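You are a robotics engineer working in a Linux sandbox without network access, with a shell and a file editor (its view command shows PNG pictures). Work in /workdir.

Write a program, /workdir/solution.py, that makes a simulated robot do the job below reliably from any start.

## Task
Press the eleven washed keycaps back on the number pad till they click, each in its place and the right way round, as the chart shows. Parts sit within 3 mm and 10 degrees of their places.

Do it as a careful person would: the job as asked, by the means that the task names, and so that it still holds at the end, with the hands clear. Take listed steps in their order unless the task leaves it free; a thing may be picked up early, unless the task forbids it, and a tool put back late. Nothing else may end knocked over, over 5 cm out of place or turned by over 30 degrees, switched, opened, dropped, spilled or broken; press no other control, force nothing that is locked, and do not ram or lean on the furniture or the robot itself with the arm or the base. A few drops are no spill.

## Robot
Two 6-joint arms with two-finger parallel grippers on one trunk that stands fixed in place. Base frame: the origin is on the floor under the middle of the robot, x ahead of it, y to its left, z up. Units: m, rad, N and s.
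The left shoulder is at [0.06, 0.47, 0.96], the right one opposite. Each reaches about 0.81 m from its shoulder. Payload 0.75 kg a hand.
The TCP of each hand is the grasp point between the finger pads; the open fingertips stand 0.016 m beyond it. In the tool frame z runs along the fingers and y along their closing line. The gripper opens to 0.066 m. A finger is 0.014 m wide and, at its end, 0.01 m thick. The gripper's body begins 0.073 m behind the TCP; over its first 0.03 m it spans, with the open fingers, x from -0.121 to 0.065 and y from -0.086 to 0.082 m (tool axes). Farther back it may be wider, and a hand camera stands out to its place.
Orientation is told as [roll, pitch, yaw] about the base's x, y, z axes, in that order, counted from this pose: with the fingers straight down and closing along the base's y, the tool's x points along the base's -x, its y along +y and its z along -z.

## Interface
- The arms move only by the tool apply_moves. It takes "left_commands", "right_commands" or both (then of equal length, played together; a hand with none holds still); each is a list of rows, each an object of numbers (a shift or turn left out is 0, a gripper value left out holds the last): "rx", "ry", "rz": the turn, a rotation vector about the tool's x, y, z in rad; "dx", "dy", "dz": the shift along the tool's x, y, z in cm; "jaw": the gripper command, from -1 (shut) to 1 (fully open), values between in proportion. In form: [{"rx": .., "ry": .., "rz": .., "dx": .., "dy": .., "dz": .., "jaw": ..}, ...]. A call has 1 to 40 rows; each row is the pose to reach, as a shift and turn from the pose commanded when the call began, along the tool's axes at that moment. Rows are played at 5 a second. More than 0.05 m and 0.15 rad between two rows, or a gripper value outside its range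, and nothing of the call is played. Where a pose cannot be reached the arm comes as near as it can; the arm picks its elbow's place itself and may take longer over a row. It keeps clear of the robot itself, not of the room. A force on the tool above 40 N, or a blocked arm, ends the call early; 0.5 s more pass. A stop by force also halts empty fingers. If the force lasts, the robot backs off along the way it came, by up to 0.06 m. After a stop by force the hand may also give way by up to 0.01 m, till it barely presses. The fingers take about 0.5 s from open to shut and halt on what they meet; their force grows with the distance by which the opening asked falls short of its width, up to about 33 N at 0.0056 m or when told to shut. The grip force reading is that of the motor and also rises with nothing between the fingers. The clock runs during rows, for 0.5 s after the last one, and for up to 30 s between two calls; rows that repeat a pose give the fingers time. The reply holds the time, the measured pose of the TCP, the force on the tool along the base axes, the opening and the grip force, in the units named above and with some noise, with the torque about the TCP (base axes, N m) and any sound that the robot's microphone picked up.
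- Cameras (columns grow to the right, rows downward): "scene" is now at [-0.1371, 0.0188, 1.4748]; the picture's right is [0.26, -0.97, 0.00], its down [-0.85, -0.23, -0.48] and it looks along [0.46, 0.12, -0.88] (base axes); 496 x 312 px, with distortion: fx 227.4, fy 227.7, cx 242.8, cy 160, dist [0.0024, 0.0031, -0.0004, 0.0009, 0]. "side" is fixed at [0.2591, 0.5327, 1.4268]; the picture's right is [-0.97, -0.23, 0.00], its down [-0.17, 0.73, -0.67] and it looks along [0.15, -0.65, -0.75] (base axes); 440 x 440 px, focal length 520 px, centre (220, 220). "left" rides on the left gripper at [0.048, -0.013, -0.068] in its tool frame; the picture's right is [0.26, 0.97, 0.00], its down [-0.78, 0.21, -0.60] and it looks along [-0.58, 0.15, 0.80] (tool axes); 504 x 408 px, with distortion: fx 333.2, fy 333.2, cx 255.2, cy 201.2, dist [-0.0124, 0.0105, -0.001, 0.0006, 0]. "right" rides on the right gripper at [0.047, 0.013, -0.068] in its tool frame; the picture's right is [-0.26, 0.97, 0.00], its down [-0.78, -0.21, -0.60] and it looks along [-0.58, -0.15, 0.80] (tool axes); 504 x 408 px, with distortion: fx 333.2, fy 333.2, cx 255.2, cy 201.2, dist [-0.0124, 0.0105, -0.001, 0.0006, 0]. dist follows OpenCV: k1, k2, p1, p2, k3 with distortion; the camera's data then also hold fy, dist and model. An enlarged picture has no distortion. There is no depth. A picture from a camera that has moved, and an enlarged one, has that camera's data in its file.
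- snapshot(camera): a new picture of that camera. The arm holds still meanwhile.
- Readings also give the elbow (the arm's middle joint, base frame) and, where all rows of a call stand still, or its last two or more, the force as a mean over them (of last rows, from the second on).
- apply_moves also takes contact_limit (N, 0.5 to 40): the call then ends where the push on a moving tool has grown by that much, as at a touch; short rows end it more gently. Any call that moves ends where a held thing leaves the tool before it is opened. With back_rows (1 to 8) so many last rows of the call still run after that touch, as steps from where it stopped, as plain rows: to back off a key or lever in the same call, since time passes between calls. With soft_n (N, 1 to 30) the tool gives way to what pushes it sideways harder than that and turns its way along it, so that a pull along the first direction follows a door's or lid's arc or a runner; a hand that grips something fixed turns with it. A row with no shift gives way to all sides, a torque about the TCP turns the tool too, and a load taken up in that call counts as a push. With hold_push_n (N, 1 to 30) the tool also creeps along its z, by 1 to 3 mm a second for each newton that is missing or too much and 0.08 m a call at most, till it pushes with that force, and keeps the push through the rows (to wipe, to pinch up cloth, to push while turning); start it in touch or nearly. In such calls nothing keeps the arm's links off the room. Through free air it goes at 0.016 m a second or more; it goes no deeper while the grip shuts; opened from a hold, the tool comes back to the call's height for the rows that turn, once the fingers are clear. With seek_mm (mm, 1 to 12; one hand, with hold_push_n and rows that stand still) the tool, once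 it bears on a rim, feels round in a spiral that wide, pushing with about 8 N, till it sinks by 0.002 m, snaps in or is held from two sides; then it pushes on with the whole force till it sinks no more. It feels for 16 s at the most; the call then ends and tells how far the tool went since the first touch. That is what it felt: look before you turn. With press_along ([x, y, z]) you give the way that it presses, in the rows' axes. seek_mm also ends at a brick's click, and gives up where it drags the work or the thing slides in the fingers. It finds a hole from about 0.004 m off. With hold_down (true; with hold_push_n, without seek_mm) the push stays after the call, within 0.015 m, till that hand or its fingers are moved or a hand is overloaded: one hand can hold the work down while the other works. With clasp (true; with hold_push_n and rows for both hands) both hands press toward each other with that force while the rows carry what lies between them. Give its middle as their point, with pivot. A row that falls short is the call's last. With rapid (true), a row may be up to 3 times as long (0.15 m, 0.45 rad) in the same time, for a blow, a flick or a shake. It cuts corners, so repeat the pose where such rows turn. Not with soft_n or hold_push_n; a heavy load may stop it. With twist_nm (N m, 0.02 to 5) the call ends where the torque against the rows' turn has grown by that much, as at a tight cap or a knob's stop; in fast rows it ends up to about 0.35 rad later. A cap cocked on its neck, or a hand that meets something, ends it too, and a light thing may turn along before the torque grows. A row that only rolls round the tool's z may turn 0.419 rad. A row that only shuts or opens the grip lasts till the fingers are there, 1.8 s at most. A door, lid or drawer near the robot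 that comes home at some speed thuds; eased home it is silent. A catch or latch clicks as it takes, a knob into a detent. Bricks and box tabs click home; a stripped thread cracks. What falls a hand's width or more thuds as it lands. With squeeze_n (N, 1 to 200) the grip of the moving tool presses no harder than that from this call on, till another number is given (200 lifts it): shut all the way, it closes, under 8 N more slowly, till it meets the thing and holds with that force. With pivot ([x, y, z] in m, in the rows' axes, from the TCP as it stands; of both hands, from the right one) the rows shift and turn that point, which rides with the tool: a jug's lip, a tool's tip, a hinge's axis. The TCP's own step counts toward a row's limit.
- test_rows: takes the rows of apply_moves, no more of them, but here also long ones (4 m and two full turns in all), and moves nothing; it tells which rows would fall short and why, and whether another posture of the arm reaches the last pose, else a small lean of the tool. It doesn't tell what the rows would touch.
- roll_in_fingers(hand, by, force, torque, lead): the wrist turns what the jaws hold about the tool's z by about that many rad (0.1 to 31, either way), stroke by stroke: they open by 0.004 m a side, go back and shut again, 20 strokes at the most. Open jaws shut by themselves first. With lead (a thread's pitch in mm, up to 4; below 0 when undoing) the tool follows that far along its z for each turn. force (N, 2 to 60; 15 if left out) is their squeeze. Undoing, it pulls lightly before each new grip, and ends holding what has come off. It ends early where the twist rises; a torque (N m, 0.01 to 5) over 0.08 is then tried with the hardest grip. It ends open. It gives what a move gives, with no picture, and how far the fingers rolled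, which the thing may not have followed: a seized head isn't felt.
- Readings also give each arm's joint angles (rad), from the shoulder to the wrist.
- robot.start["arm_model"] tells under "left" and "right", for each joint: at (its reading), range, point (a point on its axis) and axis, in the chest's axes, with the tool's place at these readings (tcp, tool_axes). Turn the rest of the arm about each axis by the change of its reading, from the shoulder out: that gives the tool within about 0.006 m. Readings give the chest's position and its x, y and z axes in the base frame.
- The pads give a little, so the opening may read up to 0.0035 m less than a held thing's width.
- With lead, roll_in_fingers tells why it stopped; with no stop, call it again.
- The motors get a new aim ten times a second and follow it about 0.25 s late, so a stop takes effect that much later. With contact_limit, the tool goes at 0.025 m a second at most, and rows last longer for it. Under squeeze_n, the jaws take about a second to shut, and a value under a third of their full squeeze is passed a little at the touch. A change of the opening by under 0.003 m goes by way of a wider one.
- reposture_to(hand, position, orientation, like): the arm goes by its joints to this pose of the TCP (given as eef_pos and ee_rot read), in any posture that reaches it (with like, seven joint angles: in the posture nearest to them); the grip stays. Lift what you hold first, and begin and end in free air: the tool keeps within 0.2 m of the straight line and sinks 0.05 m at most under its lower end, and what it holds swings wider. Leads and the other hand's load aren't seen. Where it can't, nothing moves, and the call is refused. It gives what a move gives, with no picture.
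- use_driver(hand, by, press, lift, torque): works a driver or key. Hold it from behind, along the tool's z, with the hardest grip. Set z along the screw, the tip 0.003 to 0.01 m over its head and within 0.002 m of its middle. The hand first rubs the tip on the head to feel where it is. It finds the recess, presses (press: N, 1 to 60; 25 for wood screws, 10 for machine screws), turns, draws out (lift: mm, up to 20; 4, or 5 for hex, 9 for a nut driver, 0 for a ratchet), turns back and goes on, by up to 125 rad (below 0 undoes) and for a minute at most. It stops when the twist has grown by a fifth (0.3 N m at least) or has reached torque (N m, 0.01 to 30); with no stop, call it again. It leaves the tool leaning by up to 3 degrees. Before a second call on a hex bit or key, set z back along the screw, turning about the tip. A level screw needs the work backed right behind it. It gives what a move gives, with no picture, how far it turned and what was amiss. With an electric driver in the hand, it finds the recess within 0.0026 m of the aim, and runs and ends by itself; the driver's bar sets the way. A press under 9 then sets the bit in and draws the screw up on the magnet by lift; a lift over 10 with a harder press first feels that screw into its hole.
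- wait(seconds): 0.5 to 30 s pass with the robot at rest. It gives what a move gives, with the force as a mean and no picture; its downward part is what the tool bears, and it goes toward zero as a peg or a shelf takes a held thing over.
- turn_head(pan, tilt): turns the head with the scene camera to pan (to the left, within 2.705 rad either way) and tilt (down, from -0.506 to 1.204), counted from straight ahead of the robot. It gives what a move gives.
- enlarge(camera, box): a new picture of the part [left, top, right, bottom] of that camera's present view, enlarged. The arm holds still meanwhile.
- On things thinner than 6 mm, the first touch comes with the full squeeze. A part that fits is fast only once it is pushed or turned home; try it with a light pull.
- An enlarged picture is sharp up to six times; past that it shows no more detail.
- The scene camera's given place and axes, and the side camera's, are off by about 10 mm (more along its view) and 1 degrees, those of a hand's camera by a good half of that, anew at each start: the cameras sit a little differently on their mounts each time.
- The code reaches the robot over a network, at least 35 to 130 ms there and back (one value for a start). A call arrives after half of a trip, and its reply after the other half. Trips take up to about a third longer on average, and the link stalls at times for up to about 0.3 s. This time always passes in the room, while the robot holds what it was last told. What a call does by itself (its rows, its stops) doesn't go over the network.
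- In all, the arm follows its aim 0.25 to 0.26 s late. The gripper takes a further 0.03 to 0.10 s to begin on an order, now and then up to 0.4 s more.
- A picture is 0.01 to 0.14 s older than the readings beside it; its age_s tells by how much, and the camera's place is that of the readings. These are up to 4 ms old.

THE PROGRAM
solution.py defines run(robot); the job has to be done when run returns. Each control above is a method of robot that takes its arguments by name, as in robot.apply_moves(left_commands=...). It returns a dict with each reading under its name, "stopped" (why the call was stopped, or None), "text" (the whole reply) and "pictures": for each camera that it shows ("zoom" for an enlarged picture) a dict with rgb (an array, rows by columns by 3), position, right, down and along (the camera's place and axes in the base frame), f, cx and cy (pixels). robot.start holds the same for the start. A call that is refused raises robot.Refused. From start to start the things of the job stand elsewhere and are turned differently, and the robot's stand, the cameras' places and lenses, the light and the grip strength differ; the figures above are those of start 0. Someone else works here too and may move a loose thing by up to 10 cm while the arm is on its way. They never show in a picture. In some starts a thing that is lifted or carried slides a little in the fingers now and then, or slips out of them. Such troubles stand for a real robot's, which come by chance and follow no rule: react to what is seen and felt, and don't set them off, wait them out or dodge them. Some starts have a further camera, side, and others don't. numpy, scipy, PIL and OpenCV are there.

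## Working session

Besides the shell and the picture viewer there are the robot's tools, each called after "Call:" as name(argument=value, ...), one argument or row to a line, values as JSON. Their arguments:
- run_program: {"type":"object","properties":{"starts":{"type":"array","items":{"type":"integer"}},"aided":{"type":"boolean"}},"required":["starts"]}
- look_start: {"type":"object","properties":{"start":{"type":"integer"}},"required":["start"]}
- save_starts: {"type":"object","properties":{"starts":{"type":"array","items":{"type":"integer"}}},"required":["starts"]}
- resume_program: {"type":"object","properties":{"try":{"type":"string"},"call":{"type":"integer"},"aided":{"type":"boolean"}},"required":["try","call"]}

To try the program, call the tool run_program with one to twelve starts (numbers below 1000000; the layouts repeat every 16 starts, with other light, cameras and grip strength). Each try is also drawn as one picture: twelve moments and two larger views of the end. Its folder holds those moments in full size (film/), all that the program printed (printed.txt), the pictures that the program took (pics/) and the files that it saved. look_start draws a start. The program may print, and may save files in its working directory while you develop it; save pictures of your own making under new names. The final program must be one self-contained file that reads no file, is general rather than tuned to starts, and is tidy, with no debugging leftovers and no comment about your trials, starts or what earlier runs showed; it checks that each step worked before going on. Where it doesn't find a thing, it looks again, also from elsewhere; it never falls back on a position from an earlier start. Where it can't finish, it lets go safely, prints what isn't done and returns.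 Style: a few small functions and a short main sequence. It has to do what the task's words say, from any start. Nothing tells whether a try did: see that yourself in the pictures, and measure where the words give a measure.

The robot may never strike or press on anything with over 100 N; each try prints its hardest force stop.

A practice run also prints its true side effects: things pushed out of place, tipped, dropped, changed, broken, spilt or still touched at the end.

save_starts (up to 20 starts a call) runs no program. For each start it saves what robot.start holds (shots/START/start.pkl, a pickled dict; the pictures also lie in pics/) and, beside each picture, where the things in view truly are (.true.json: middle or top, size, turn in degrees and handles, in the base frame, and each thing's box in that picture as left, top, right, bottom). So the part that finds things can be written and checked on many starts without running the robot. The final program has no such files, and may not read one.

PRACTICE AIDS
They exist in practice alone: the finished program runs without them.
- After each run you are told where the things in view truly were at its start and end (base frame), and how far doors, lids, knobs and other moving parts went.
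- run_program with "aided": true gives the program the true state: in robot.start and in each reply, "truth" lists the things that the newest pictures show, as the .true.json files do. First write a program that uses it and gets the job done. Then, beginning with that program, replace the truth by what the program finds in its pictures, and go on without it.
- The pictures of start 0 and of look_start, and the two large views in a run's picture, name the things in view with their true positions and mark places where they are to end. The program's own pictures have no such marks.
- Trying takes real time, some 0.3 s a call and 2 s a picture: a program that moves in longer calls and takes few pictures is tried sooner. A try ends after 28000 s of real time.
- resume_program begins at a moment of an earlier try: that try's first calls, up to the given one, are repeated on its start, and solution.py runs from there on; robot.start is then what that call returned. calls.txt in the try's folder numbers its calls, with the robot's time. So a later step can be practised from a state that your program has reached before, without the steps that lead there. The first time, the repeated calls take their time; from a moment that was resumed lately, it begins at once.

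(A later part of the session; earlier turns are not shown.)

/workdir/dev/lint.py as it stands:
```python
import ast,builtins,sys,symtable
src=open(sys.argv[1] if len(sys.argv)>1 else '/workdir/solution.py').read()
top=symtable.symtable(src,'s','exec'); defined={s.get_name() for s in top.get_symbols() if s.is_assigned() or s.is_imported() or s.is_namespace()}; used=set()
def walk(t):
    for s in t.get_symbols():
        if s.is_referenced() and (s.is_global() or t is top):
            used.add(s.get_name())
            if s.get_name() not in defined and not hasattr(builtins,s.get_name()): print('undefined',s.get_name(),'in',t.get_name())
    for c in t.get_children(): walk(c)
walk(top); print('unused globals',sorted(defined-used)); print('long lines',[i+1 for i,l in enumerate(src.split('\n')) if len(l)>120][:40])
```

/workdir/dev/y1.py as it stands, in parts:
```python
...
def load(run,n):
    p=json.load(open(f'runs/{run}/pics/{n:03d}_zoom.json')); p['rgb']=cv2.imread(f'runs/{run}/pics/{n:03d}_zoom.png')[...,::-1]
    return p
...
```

Call:
run_program(
  starts=[1,5,7,12],
  aided=true,
)

```text
start 1: the program ran to its end; ended at 972 s after 612 calls; force stops 0; side effects: none; picture: runs/037_start1/film.png
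truly, at the start (base frame, m): number pad middle [0.511, -0.091, 0.754], turned -100.0 degrees; nine keycap middle [0.474, -0.008, 0.746], turned -157.0 degrees; eight keycap middle [0.597, 0.037, 0.746], turned -78.0 degrees; seven keycap middle [0.522, -0.19, 0.746], turned -113.0 degrees; six keycap middle [0.562, -0.315, 0.746], turned 10.0 degrees; five keycap middle [0.458, -0.188, 0.746], turned 43.0 degrees; four keycap middle [0.425, -0.254, 0.746], turned -57.0 degrees; three keycap middle [0.504, 0.087, 0.746], turned -74.0 degrees; two keycap middle [0.476, -0.314, 0.746], turned -10.0 degrees; one keycap middle [0.486, 0.042, 0.746], turned 147.0 degrees; point keycap middle [0.543, 0.021, 0.746], turned -146.0 degrees; zero keycap middle [0.579, -0.199, 0.746], turned -123.0 degrees; new memory stick middle [0.43, 0.23, 0.763], turned -90.0 degrees; new memory stick middle [0.47, 0.23, 0.763], turned -90.0 degrees; new clock cell middle [0.533, 0.214, 0.758], turned -90.0 degrees; small gold heatsink middle [0.568, 0.14, 0.747], turned -82.0 degrees
truly, at the end (base frame, m): number pad middle [0.433, -0.08, 0.754], turned -100.0 degrees; nine keycap middle [0.446, -0.091, 0.763], turned -99.0 degrees; eight keycap middle [0.449, -0.073, 0.763], turned -99.0 degrees; seven keycap middle [0.452, -0.054, 0.763], turned -99.0 degrees; six keycap middle [0.427, -0.088, 0.763], turned -99.0 degrees; five keycap middle [0.43, -0.07, 0.763], turned -102.0 degrees; four keycap middle [0.433, -0.051, 0.763], turned -100.0 degrees; three keycap middle [0.408, -0.085, 0.763], turned -98.0 degrees; two keycap middle [0.411, -0.066, 0.763], turned -100.0 degrees; one keycap middle [0.415, -0.048, 0.763], turned -95.0 degrees; point keycap middle [0.389, -0.082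, 0.763], turned -95.0 degrees; zero keycap middle [0.394, -0.054, 0.763], turned -100.0 degrees; new memory stick middle [0.43, 0.23, 0.763], turned -90.0 degrees; new memory stick middle [0.47, 0.23, 0.763], turned -90.0 degrees; red graphics card middle [0.59, 0.273, 0.786], turned -90.0 degrees; new clock cell middle [0.533, 0.214, 0.758], turned -90.0 degrees
advance('0',): the cap is not seen to sit between the fingers
advance('6',): the fingers are empty
Not pressed on: none
calls 612 pictures 188 cpu 57

start 5: the program ran to its end; ended at 967 s after 598 calls; force stops 0; side effects: none; picture: runs/037_start5/film.png
truly, at the start (base frame, m): number pad middle [0.446, -0.036, 0.754], turned -66.0 degrees; nine keycap middle [0.473, 0.076, 0.746], turned 170.0 degrees; eight keycap middle [0.467, 0.196, 0.746], turned -163.0 degrees; seven keycap middle [0.502, -0.179, 0.746], turned 74.0 degrees; six keycap middle [0.399, -0.129, 0.746], turned 4.0 degrees; five keycap middle [0.365, 0.092, 0.746], turned -168.0 degrees; four keycap middle [0.412, -0.19, 0.746], turned -174.0 degrees; three keycap middle [0.357, 0.174, 0.746], turned 22.0 degrees; two keycap middle [0.368, -0.196, 0.746], turned 118.0 degrees; one keycap middle [0.489, 0.134, 0.746], turned 51.0 degrees; point keycap middle [0.531, 0.167, 0.746], turned 128.0 degrees; zero keycap middle [0.545, -0.15, 0.746], turned 91.0 degrees; new memory stick middle [0.38, 0.33, 0.763], turned -90.0 degrees; new memory stick middle [0.42, 0.33, 0.763], turned -90.0 degrees; small gold heatsink middle [0.518, 0.24, 0.747], turned -82.0 degrees; new clock cell middle [0.483, 0.314, 0.758], turned -90.0 degrees
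truly, at the end (base frame, m): number pad middle [0.443, -0.037, 0.754], turned -66.0 degrees; nine keycap middle [0.46, -0.04, 0.763], turned -63.0 degrees; eight keycap middle [0.453, -0.022, 0.763], turned -67.0 degrees; seven keycap middle [0.445, -0.005, 0.763], turned -64.0 degrees; six keycap middle [0.443, -0.048, 0.763], turned -66.0 degrees; five keycap middle [0.435, -0.03, 0.763], turned -67.0 degrees; four keycap middle [0.428, -0.013, 0.763], turned -63.0 degrees; three keycap middle [0.425, -0.055, 0.763], turned -67.0 degrees; two keycap middle [0.418, -0.038, 0.763], turned -66.0 degrees; one keycap middle [0.41, -0.02, 0.763], turned -66.0 degrees; point keycap middle [0.408, -0.063, 0.763], turned -66.0 degrees; zero keycap middle [0.397, -0.037, 0.763], turned -67.0 degrees; new memory stick middle [0.38, 0.33, 0.763], turned -90.0 degrees; new memory stick middle [0.42, 0.33, 0.763], turned -90.0 degrees; red graphics card middle [0.54, 0.373, 0.786], turned -90.0 degrees; new clock cell middle [0.483, 0.314, 0.758], turned -90.0 degrees
advance('0',): stopped in row 7 (right hand): the held thing left the tool; the commanded pose is now the measured one
advance('.',): the cap is not seen to sit between the fingers
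advance('8',): the fingers are empty
advance('1',): the fingers are empty
Not pressed on: none
calls 598 pictures 170 cpu 46

start 7: the program ran to its end; ended at 912 s after 571 calls; force stops 0; side effects: none; picture: runs/037_start7/film.png
truly, at the start (base frame, m): number pad middle [0.374, -0.084, 0.754], turned -94.0 degrees; nine keycap middle [0.4, 0.077, 0.746], turned -97.0 degrees; eight keycap middle [0.325, 0.068, 0.746], turned -68.0 degrees; seven keycap middle [0.481, -0.091, 0.746], turned -126.0 degrees; six keycap middle [0.315, -0.248, 0.746], turned 119.0 degrees; five keycap middle [0.259, -0.013, 0.746], turned -2.0 degrees; four keycap middle [0.261, -0.062, 0.746], turned -121.0 degrees; three keycap middle [0.301, 0.158, 0.746], turned 177.0 degrees; two keycap middle [0.26, -0.17, 0.746], turned -74.0 degrees; one keycap middle [0.468, -0.02, 0.746], turned -58.0 degrees; point keycap middle [0.45, 0.088, 0.746], turned 165.0 degrees; zero keycap middle [0.47, -0.162, 0.746], turned -106.0 degrees; small gold heatsink middle [0.418, 0.19, 0.747], turned -82.0 degrees; new memory stick middle [0.32, 0.28, 0.763], turned -90.0 degrees; new clock cell middle [0.383, 0.264, 0.758], turned -90.0 degrees; new memory stick middle [0.28, 0.28, 0.763], turned -90.0 degrees
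truly, at the end (base frame, m): number pad middle [0.373, -0.084, 0.754], turned -94.0 degrees; nine keycap middle [0.388, -0.095, 0.763], turned -94.0 degrees; eight keycap middle [0.389, -0.076, 0.763], turned -94.0 degrees; seven keycap middle [0.39, -0.057, 0.763], turned -93.0 degrees; six keycap middle [0.369, -0.094, 0.763], turned -94.0 degrees; five keycap middle [0.37, -0.075, 0.763], turned -93.0 degrees; four keycap middle [0.371, -0.056, 0.763], turned -95.0 degrees; three keycap middle [0.35, -0.093, 0.763], turned -94.0 degrees; two keycap middle [0.351, -0.073, 0.763], turned -94.0 degrees; one keycap middle [0.352, -0.054, 0.763], turned -94.0 degrees; point keycap middle [0.331, -0.091, 0.763], turned -93.0 degrees; zero keycap middle [0.333, -0.063, 0.763], turned -94.0 degrees; new memory stick middle [0.28, 0.28, 0.763], turned -90.0 degrees; new memory stick middle [0.32, 0.28, 0.763], turned -90.0 degrees; red graphics card middle [0.44, 0.323, 0.786], turned -90.0 degrees; new clock cell middle [0.383, 0.264, 0.758], turned -90.0 degrees
advance('0',): the cap is not seen to sit between the fingers
advance('8',): the fingers are empty
advance('7',): the cap is not seen to sit between the fingers
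advance('9',): the fingers are empty
advance('1',): stopped in row 1 (left hand): the held thing left the tool; the commanded pose is now the measured one
advance('3',): the fingers are empty
Not pressed on: none
calls 571 pictures 179 cpu 50

start 12: the program ran to its end; ended at 1115 s after 667 calls; force stops 0; side effects: none; picture: runs/037_start12/film.png
truly, at the start (base frame, m): number pad middle [0.499, -0.011, 0.754], turned -100.0 degrees; nine keycap middle [0.596, 0.126, 0.746], turned -4.0 degrees; eight keycap middle [0.514, 0.148, 0.746], turned 63.0 degrees; seven keycap middle [0.405, -0.076, 0.746], turned 101.0 degrees; six keycap middle [0.454, -0.189, 0.746], turned -60.0 degrees; five keycap middle [0.402, -0.021, 0.746], turned 29.0 degrees; four keycap middle [0.373, -0.124, 0.746], turned -27.0 degrees; three keycap middle [0.426, 0.208, 0.746], turned -78.0 degrees; two keycap middle [0.505, -0.182, 0.746], turned 56.0 degrees; one keycap middle [0.483, 0.078, 0.746], turned -155.0 degrees; point keycap middle [0.473, 0.22, 0.746], turned 108.0 degrees; zero keycap middle [0.531, -0.126, 0.746], turned 164.0 degrees; new memory stick middle [0.38, 0.33, 0.763], turned -90.0 degrees; new memory stick middle [0.42, 0.33, 0.763], turned -90.0 degrees; small gold heatsink middle [0.518, 0.24, 0.747], turned -82.0 degrees; new clock cell middle [0.483, 0.314, 0.758], turned -90.0 degrees
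truly, at the end (base frame, m): number pad middle [0.497, -0.013, 0.754], turned -99.0 degrees; nine keycap middle [0.51, -0.025, 0.763], turned -100.0 degrees; eight keycap middle [0.513, -0.006, 0.763], turned -101.0 degrees; seven keycap middle [0.516, 0.013, 0.763], turned -99.0 degrees; six keycap middle [0.491, -0.022, 0.763], turned -99.0 degrees; five keycap middle [0.494, -0.003, 0.763], turned -100.0 degrees; four keycap middle [0.497, 0.016, 0.763], turned -98.0 degrees; three keycap middle [0.472, -0.019, 0.763], turned -99.0 degrees; two keycap middle [0.475, 0.0, 0.763], turned -99.0 degrees; one keycap middle [0.478, 0.019, 0.763], turned -100.0 degrees; point keycap middle [0.453, -0.016, 0.763], turned -98.0 degrees; zero keycap middle [0.458, 0.013, 0.763], turned -100.0 degrees; new memory stick middle [0.38, 0.33, 0.763], turned -90.0 degrees; new memory stick middle [0.42, 0.33, 0.763], turned -90.0 degrees; red graphics card middle [0.54, 0.373, 0.786], turned -90.0 degrees; new clock cell middle [0.483, 0.314, 0.758], turned -90.0 degrees
advance('0',): the cap is not seen to sit between the fingers
advance('0',): out of reach
advance('8',): the fingers are empty
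advance('2',): the cap does not click
advance('3',): the fingers are empty
Not pressed on: none
calls 667 pictures 191 cpu 55
```

```bash
cd /workdir; for s in 1 5 7 12; do echo "--- $s"; grep -B3 -A2 "\^" runs/037_start$s/loud.txt | cut -c1-170; done; python3 - <<'EOF'
import pickle,numpy as np
start,log=pickle.load(open('/workdir/runs/037_start1/log.pkl','rb'))
last=None
for i,(n,k,r) in enumerate(log):
    T={t['name'].split()[0]:t for t in r.get('truth') or []}
    if 'number' in T:
        c=np.array(T['number']['centre'])
        if last is None or np.linalg.norm(c-last)>.003: print(i+1,n,r.get('t'),c,r.get('left_eef_pos'),r.get('right_eef_pos'))
        last=c
EOF
```

```text
--- 1
  84 #49 left fingers [  0.44 -18.32  88.78] errors [-2.05 -0.23 -0.78  3.31  1.65  0.24] bench 744.8
 161 #83 surveyed, missing []
 161 #83 forced 0 5.4
 190 #100   ^ the cap is not seen to sit between the fingers T[112 195  21] t1
 200 #104   let go yaw 126 lean -30 roll -0 xy [-3.8  4.9] low -7.1 from xyz [ 64.6 141.2 -15.4] rot [  0.   0. -27.] elbow 1.40 n9
 203 #106 == 0 right cost 0.3 yaw -90 lean 0 rol at [ 528. -135.] 
--
 423 #256   lies xyz [-0.6  0.3  1.4] rot [ 1.  0. -3.] T[ 0 -2 -5] t0
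 431 #262 click 5
 431 #262 forced 6 5.4
 452 #273   ^ the fingers are empty T[196 158 -23] t0
 456 #275   found 6 upright T[196 158 -23] t0
 456 #275 == 6 right cost 0.0 yaw -180 lean 0 ro at [ 564. -299.] 
--- 5
 136 #69   let go yaw -174 lean -40 roll 0 xy [-4.6 -0.3] low -9.1 from xyz [126.6  57.2 -13.6] rot [ -10.   -8. -121.] elbow 1.46 n2
 140 #71 == 0 right cost 0.1 yaw 90 lean 0 roll at [ 508. -122.] 
 154 #81   held yaw 90 lean 0 roll -1 xy [0.2 1.4] low -8.2 w 35.3 n3
 180 #98   ^ stopped in row 7 (right hand): the held thing left the tool; T[ 0 -1 -5] t0
 183 #101   lies xyz [-0.7  0.6  1.2] rot [ 0.  0. -0.] T[ 0 -1 -5] t0
 183 #101   found 0 seated T[ 0 -1 -5] t0
 185 #104   lies xyz [-0.   0.5  1.3] rot [ 0.  0. -0.] T[ 0 -1 -5] t0
 192 #109 click 0
 192 #109 forced . 21.7
 223 #126   ^ the cap is not seen to sit between the fingers T[-157  207   19] t0
 240 #132   let go yaw -126 lean -46 roll -0 xy [-2.6 -3.2] low -7.7 from xyz [-103.6   53.5  -13.2] rot [17. -1. 70.] elbow 1.27 n18
 243 #134 == . left cost 1.1 yaw 0 lean -23 rol at [416.  57.] 
--
 490 #299   lies xyz [ 0.1 -0.1  1.3] rot [-0.  0.  1.] T[ 0  0 -5] t0
 496 #304 click 6
 496 #304 forced 8 5.4
 524 #318   ^ the fingers are empty T[-185   89  -23] t0
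 530 #321   found 8 upright T[-185   89  -23] t0
 530 #321 == 8 left cost 3.1 yaw 0 lean -16 rol at [460. 188.] 
--
 800 #491   lies xyz [-0.2 -0.1  1.3] rot [0. 0. 3.] T[ 0 -2 -5] t0
 807 #496 click 9
 807 #496 forced 1 18.9
 831 #508   ^ the fingers are empty T[-103  152  -23] t0
 836 #511   found 1 upright T[-103  152  -23] t0
 836 #511 == 1 left cost 1.3 yaw 0 lean -16 rol at [509. 138.] 
--- 7
  69 #40 left fingers [ -2.16 -15.66  96.04] errors [ 2.05  0.25 -0.22 -4.63 -1.37 -0.5 ] bench 741.3
 133 #65 surveyed, missing []
 133 #65 forced 0 5.4
 156 #77   ^ the cap is not seen to sit between the fingers T[ 81 141  20] t1
 160 #79   let go yaw 36 lean -30 roll 0 xy [3.5 2.7] low -8.7 from xyz [ 72.  133.9 -16.8] rot [-0.  0. -3.] elbow 1.10 n4
 164 #81 == 0 right cost 0.0 yaw -90 lean 0 rol at [ 467. -143.] 
--
 460 #282   lies xyz [0.1 0.1 1.4] rot [ 0.  0. -0.] T[ 0 -1 -5] t0
 467 #287 click 6
 467 #287 forced 8 5.4
 488 #297   ^ the fingers are empty T[-152  -64  -23] t0
 492 #299   found 8 upright T[-152  -64  -23] t0
 492 #299 == 8 right cost 1.6 yaw -180 lean -16  at [342.  81.] 
--
 580 #364 click 2
 580 #364 == 7 right cost 2.4 yaw -90 lean 23 ro at [487. -90.] 
 596 #374   held yaw -89 lean 23 roll 0 xy [-0.2  5.5] low -9.5 w 17.0 n5
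 616 #388   ^ the cap is not seen to sit between the fingers T[ 1  0 23] t2
 621 #390   let go yaw -88 lean 24 roll 2 xy [-0.1  5.5] low -10.2 from xyz [-62.2 -21.9 -16.7] rot [-1.  2.  3.] elbow 1.19 n8
 624 #392 == 7 right cost 0.7 yaw 0 lean 0 roll  at [379.   6.] 
--
 658 #418   lies xyz [-0.2 -0.3  1.4] rot [-1. -0.  0.] T[ 0 -1 -5] t0
 667 #424 click 7
 667 #424 forced 9 18.9
 691 #436   ^ the fingers are empty T[-174   18  -23] t0
 697 #439   found 9 upright T[-174   18  -23] t0
 697 #439 == 9 right cost 2.1 yaw 90 lean -30 ro at [424.  78.] 
--
 738 #467   lies xyz [ 1.1 -0.9  1. ] rot [ 0.  0. -0.] T[ 0  0 -5] t0
 747 #473 click 9
 747 #473 forced 1 18.9
 775 #487   ^ stopped in row 1 (left hand): the held thing left the tool;  T[-41 122  34] t2
 780 #489   let go yaw 54 lean -46 roll -0 xy [1.8 2.6] low -8.7 from xyz [-61.3  17.7 -12.8] rot [-15.   5.  39.] elbow 1.34 n8
 783 #491 == 1 right cost 0.7 yaw 0 lean 0 roll  at [379.   6.] 
--
 822 #519   lies xyz [ 0.  -0.2  1.3] rot [-0.  0. -0.] T[ 0 -1 -5] t0
 829 #524 click 1
 829 #524 forced 3 8.1
 861 #537   ^ the fingers are empty T[-238  -53  -23] t0
 868 #540   found 3 upright T[-238  -53  -23] t0
 868 #540 == 3 left cost 2.5 yaw -180 lean 16 r at [321. 148.] 
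--- 12
  65 #37 left fingers [  3.35 -15.01  88.55] errors [ 0.96  1.08  0.46 -4.08 -0.4  -1.2 ] bench 728.9
 140 #72 surveyed, missing []
 140 #72 forced 0 6.5
 164 #84   ^ the cap is not seen to sit between the fingers T[135 100  19] t0
 168 #86   let go yaw -54 lean -30 roll 0 xy [ 2.7 -2.9] low -8.3 from xyz [107.3  55.6 -16.9] rot [   0.    0. -117.] elbow 1.35 n4
 171 #88 == 0 right cost 1.2 yaw -180 lean -23  at [494. -98.] 
 180 #91   ^ out of reach T[117  57 -23] t0
 180 #91 == 0 right cost 0.1 yaw 90 lean 0 roll at [ 493. -105.] RELAY
 200 #102   held yaw 90 lean 1 roll -1 xy [-0.2  2.2] low -8.8 w 35.7 n4
--
 548 #322   lies xyz [ 0.  -0.2  1.3] rot [-0.  0.  0.] T[-1 -1 -5] t0
 562 #331 click 6
 562 #331 forced 8 5.4
 589 #344   ^ the fingers are empty T[-147  -55  -23] t0
 593 #346   found 8 upright T[-147  -55  -23] t0
 593 #346 == 8 left cost 0.0 yaw 0 lean 0 roll  at [483. 152.] RELAY
--
 716 #418   held yaw 0 lean 15 roll -0 xy [-3.8 -0.1] low -7.3 w 15.5 n12
 732 #430   let go yaw 0 lean 15 roll -1 xy [-3.9 -0.1] low -7.5 from xyz [0.3 0.8 8.6] rot [0. 0. 0.] elbow 0.76 n4
 738 #435   lies xyz [-0.5 -0.1  1.8] rot [-0.  1.  0.] T[-1 -1 -5] t0
 748 #442   ^ the cap does not click T[ 0 -1 -5] t0
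 753 #445   lies xyz [0.1 0.1 1.2] rot [ 0. -0.  1.] T[ 0 -1 -5] t0
 760 #450 click 2
--
1014 #606   lies xyz [-0.2  0.2  1.2] rot [ 0. -0.  0.] T[ 0 -1 -5] t0
1022 #611 click 1
1022 #611 forced 3 5.4
1043 #622   ^ the fingers are empty T[-178 -102  -23] t0
1048 #625   found 3 upright T[-178 -102  -23] t0
1048 #625 == 3 left cost 2.0 yaw 90 lean -23 ro at [400. 178.] 
1 reposture_to 2.2 [ 0.511 -0.091  0.754] [0.2837, 0.4191, 1.0203] [0.3313, -0.2543, 1.0444]
43 apply_moves 73.3 [ 0.433 -0.078  0.754] [0.4859, -0.0738, 0.8192] [0.2704, -0.4128, 1.0164]
```

```bash
cd /workdir; cat src/[1-9]*.py > solution.py; python3 dev/lint.py; cp solution.py out/final_v6.py; rm -rf out/src_v10; cp -r src out/src_v10; diff out/final_v5.py out/final_v6.py; grep -n "open(\|truth\|pickle\|import " solution.py; wc solution.py
```

```text
unused globals ['run']
long lines []
1117c1117
<     """Lifts a hand that has met with a setback, and takes note if its cap is gone."""
---
>     """Lifts a hand that has met with a setback. Its cap is gone if the fingers, given time, shut on nothing."""
1119c1119,1121
<     if arm.holding and (arm.width < EMPTY or 'left the tool' in str(stopped)):
---
>     if arm.holding and stopped:
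>         arm.call(arm.robot.wait, seconds=1)
>     if arm.holding and arm.width < EMPTY:
1395a1398
> FARTHEST = {-46: 12}
1410c1413
< def options(world, skews=(0,)):
---
> def options(world, skews=(0,), leans=LEANS):
1412c1415
<             for arm, yaw, skew, (lean, cost) in product(world.arms, (0, 90, 180, 270), skews, LEANS.items())]
---
>             for arm, yaw, skew, (lean, cost) in product(world.arms, (0, 90, 180, 270), skews, leans.items())]
1452a1456
>         holds = options(world, (0, -18, 18, -36, 36), LEANS | FARTHEST)
1454c1458
<                    for option in ranked(world, name, options(world, (0, -18, 18, -36, 36)), here)[:1]]
---
>                    for option in ranked(world, name, holds, here)[:1]]
1512c1516,1520
<     """Places on the bench, among those of the caps, where there is room to put one down."""
---
>     """Places on the bench, among those of the caps, where there is room to put one down: (cost, place)."""
>     def free(spot, room):
>         around = np.array(list(product(np.linspace(-room, room, 5), repeat=2))) + spot
>         return world.heights(np.c_[around, np.full(len(around), world.bench)]).min() >= 0
> 
1515,1518c1523,1525
<     ring = np.array(list(product(np.linspace(-28, 28, 5), np.linspace(-28, 28, 5), [world.bench])))
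<     spots = [pad + step for step in product(np.arange(-180, 181, 30.), repeat=2)]
<     return [spot for spot in spots if cv2.pointPolygonTest(hull, tuple(spot), False) >= 0
<             and world.heights(ring + (*spot, 0)).min() >= 0]
---
>     spots = [pad + step for step in product(np.arange(-270, 271, 30.), repeat=2)] + world.places
>     return [(0 if free(spot, 28) else 10, spot) for spot in spots
>             if cv2.pointPolygonTest(hull, tuple(spot), True) > -1 and free(spot, half_size('0')[0])]
1535,1536c1542,1544
<     trials = sorted(((cost + (norm(spot - arm.pose[:2, 3]) + norm(spot - seat)) / 100, spot, lean)
<                      for spot in free_spots(world) for lean, cost in leans.items()), key=lambda trial: trial[0])
---
>     trials = [(cramped + cost + (norm(spot - arm.pose[:2, 3]) + norm(spot - seat)) / 100, spot, lean)
>               for cramped, spot in free_spots(world) for lean, cost in leans.items()]
>     trials.sort(key=lambda trial: trial[0])
1560c1568
< def close_on_cap(arm):
---
> def close_on_cap(world, arm, name, cap):
1561a1570,1571
>     arm.holding, arm.held, arm.direct = name, inv(arm.pose) @ cap, False
>     world.lose(name)
1587,1589c1597
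<         close_on_cap(arm)
<         arm.holding, arm.held, arm.direct = name, inv(arm.pose) @ cap, False
<         world.known.discard(name)
---
>         close_on_cap(world, arm, name, cap)
1619,1621c1627
<     close_on_cap(arm)
<     arm.holding, arm.held, arm.direct = name, inv(arm.pose) @ world.askew[name], False
<     world.lose(name)
---
>     close_on_cap(world, arm, name, world.askew[name])
7:import base64
8:import re
9:from collections import namedtuple
10:from contextlib import suppress
11:from functools import cache
12:from itertools import combinations, product
14:import cv2
15:import numpy as np
16:from numpy.lib.stride_tricks import sliding_window_view
17:from numpy.linalg import inv, norm
18:from scipy.sparse import csr_matrix
19:from scipy.spatial.transform import Rotation
 1843 10693 87898 solution.py
```

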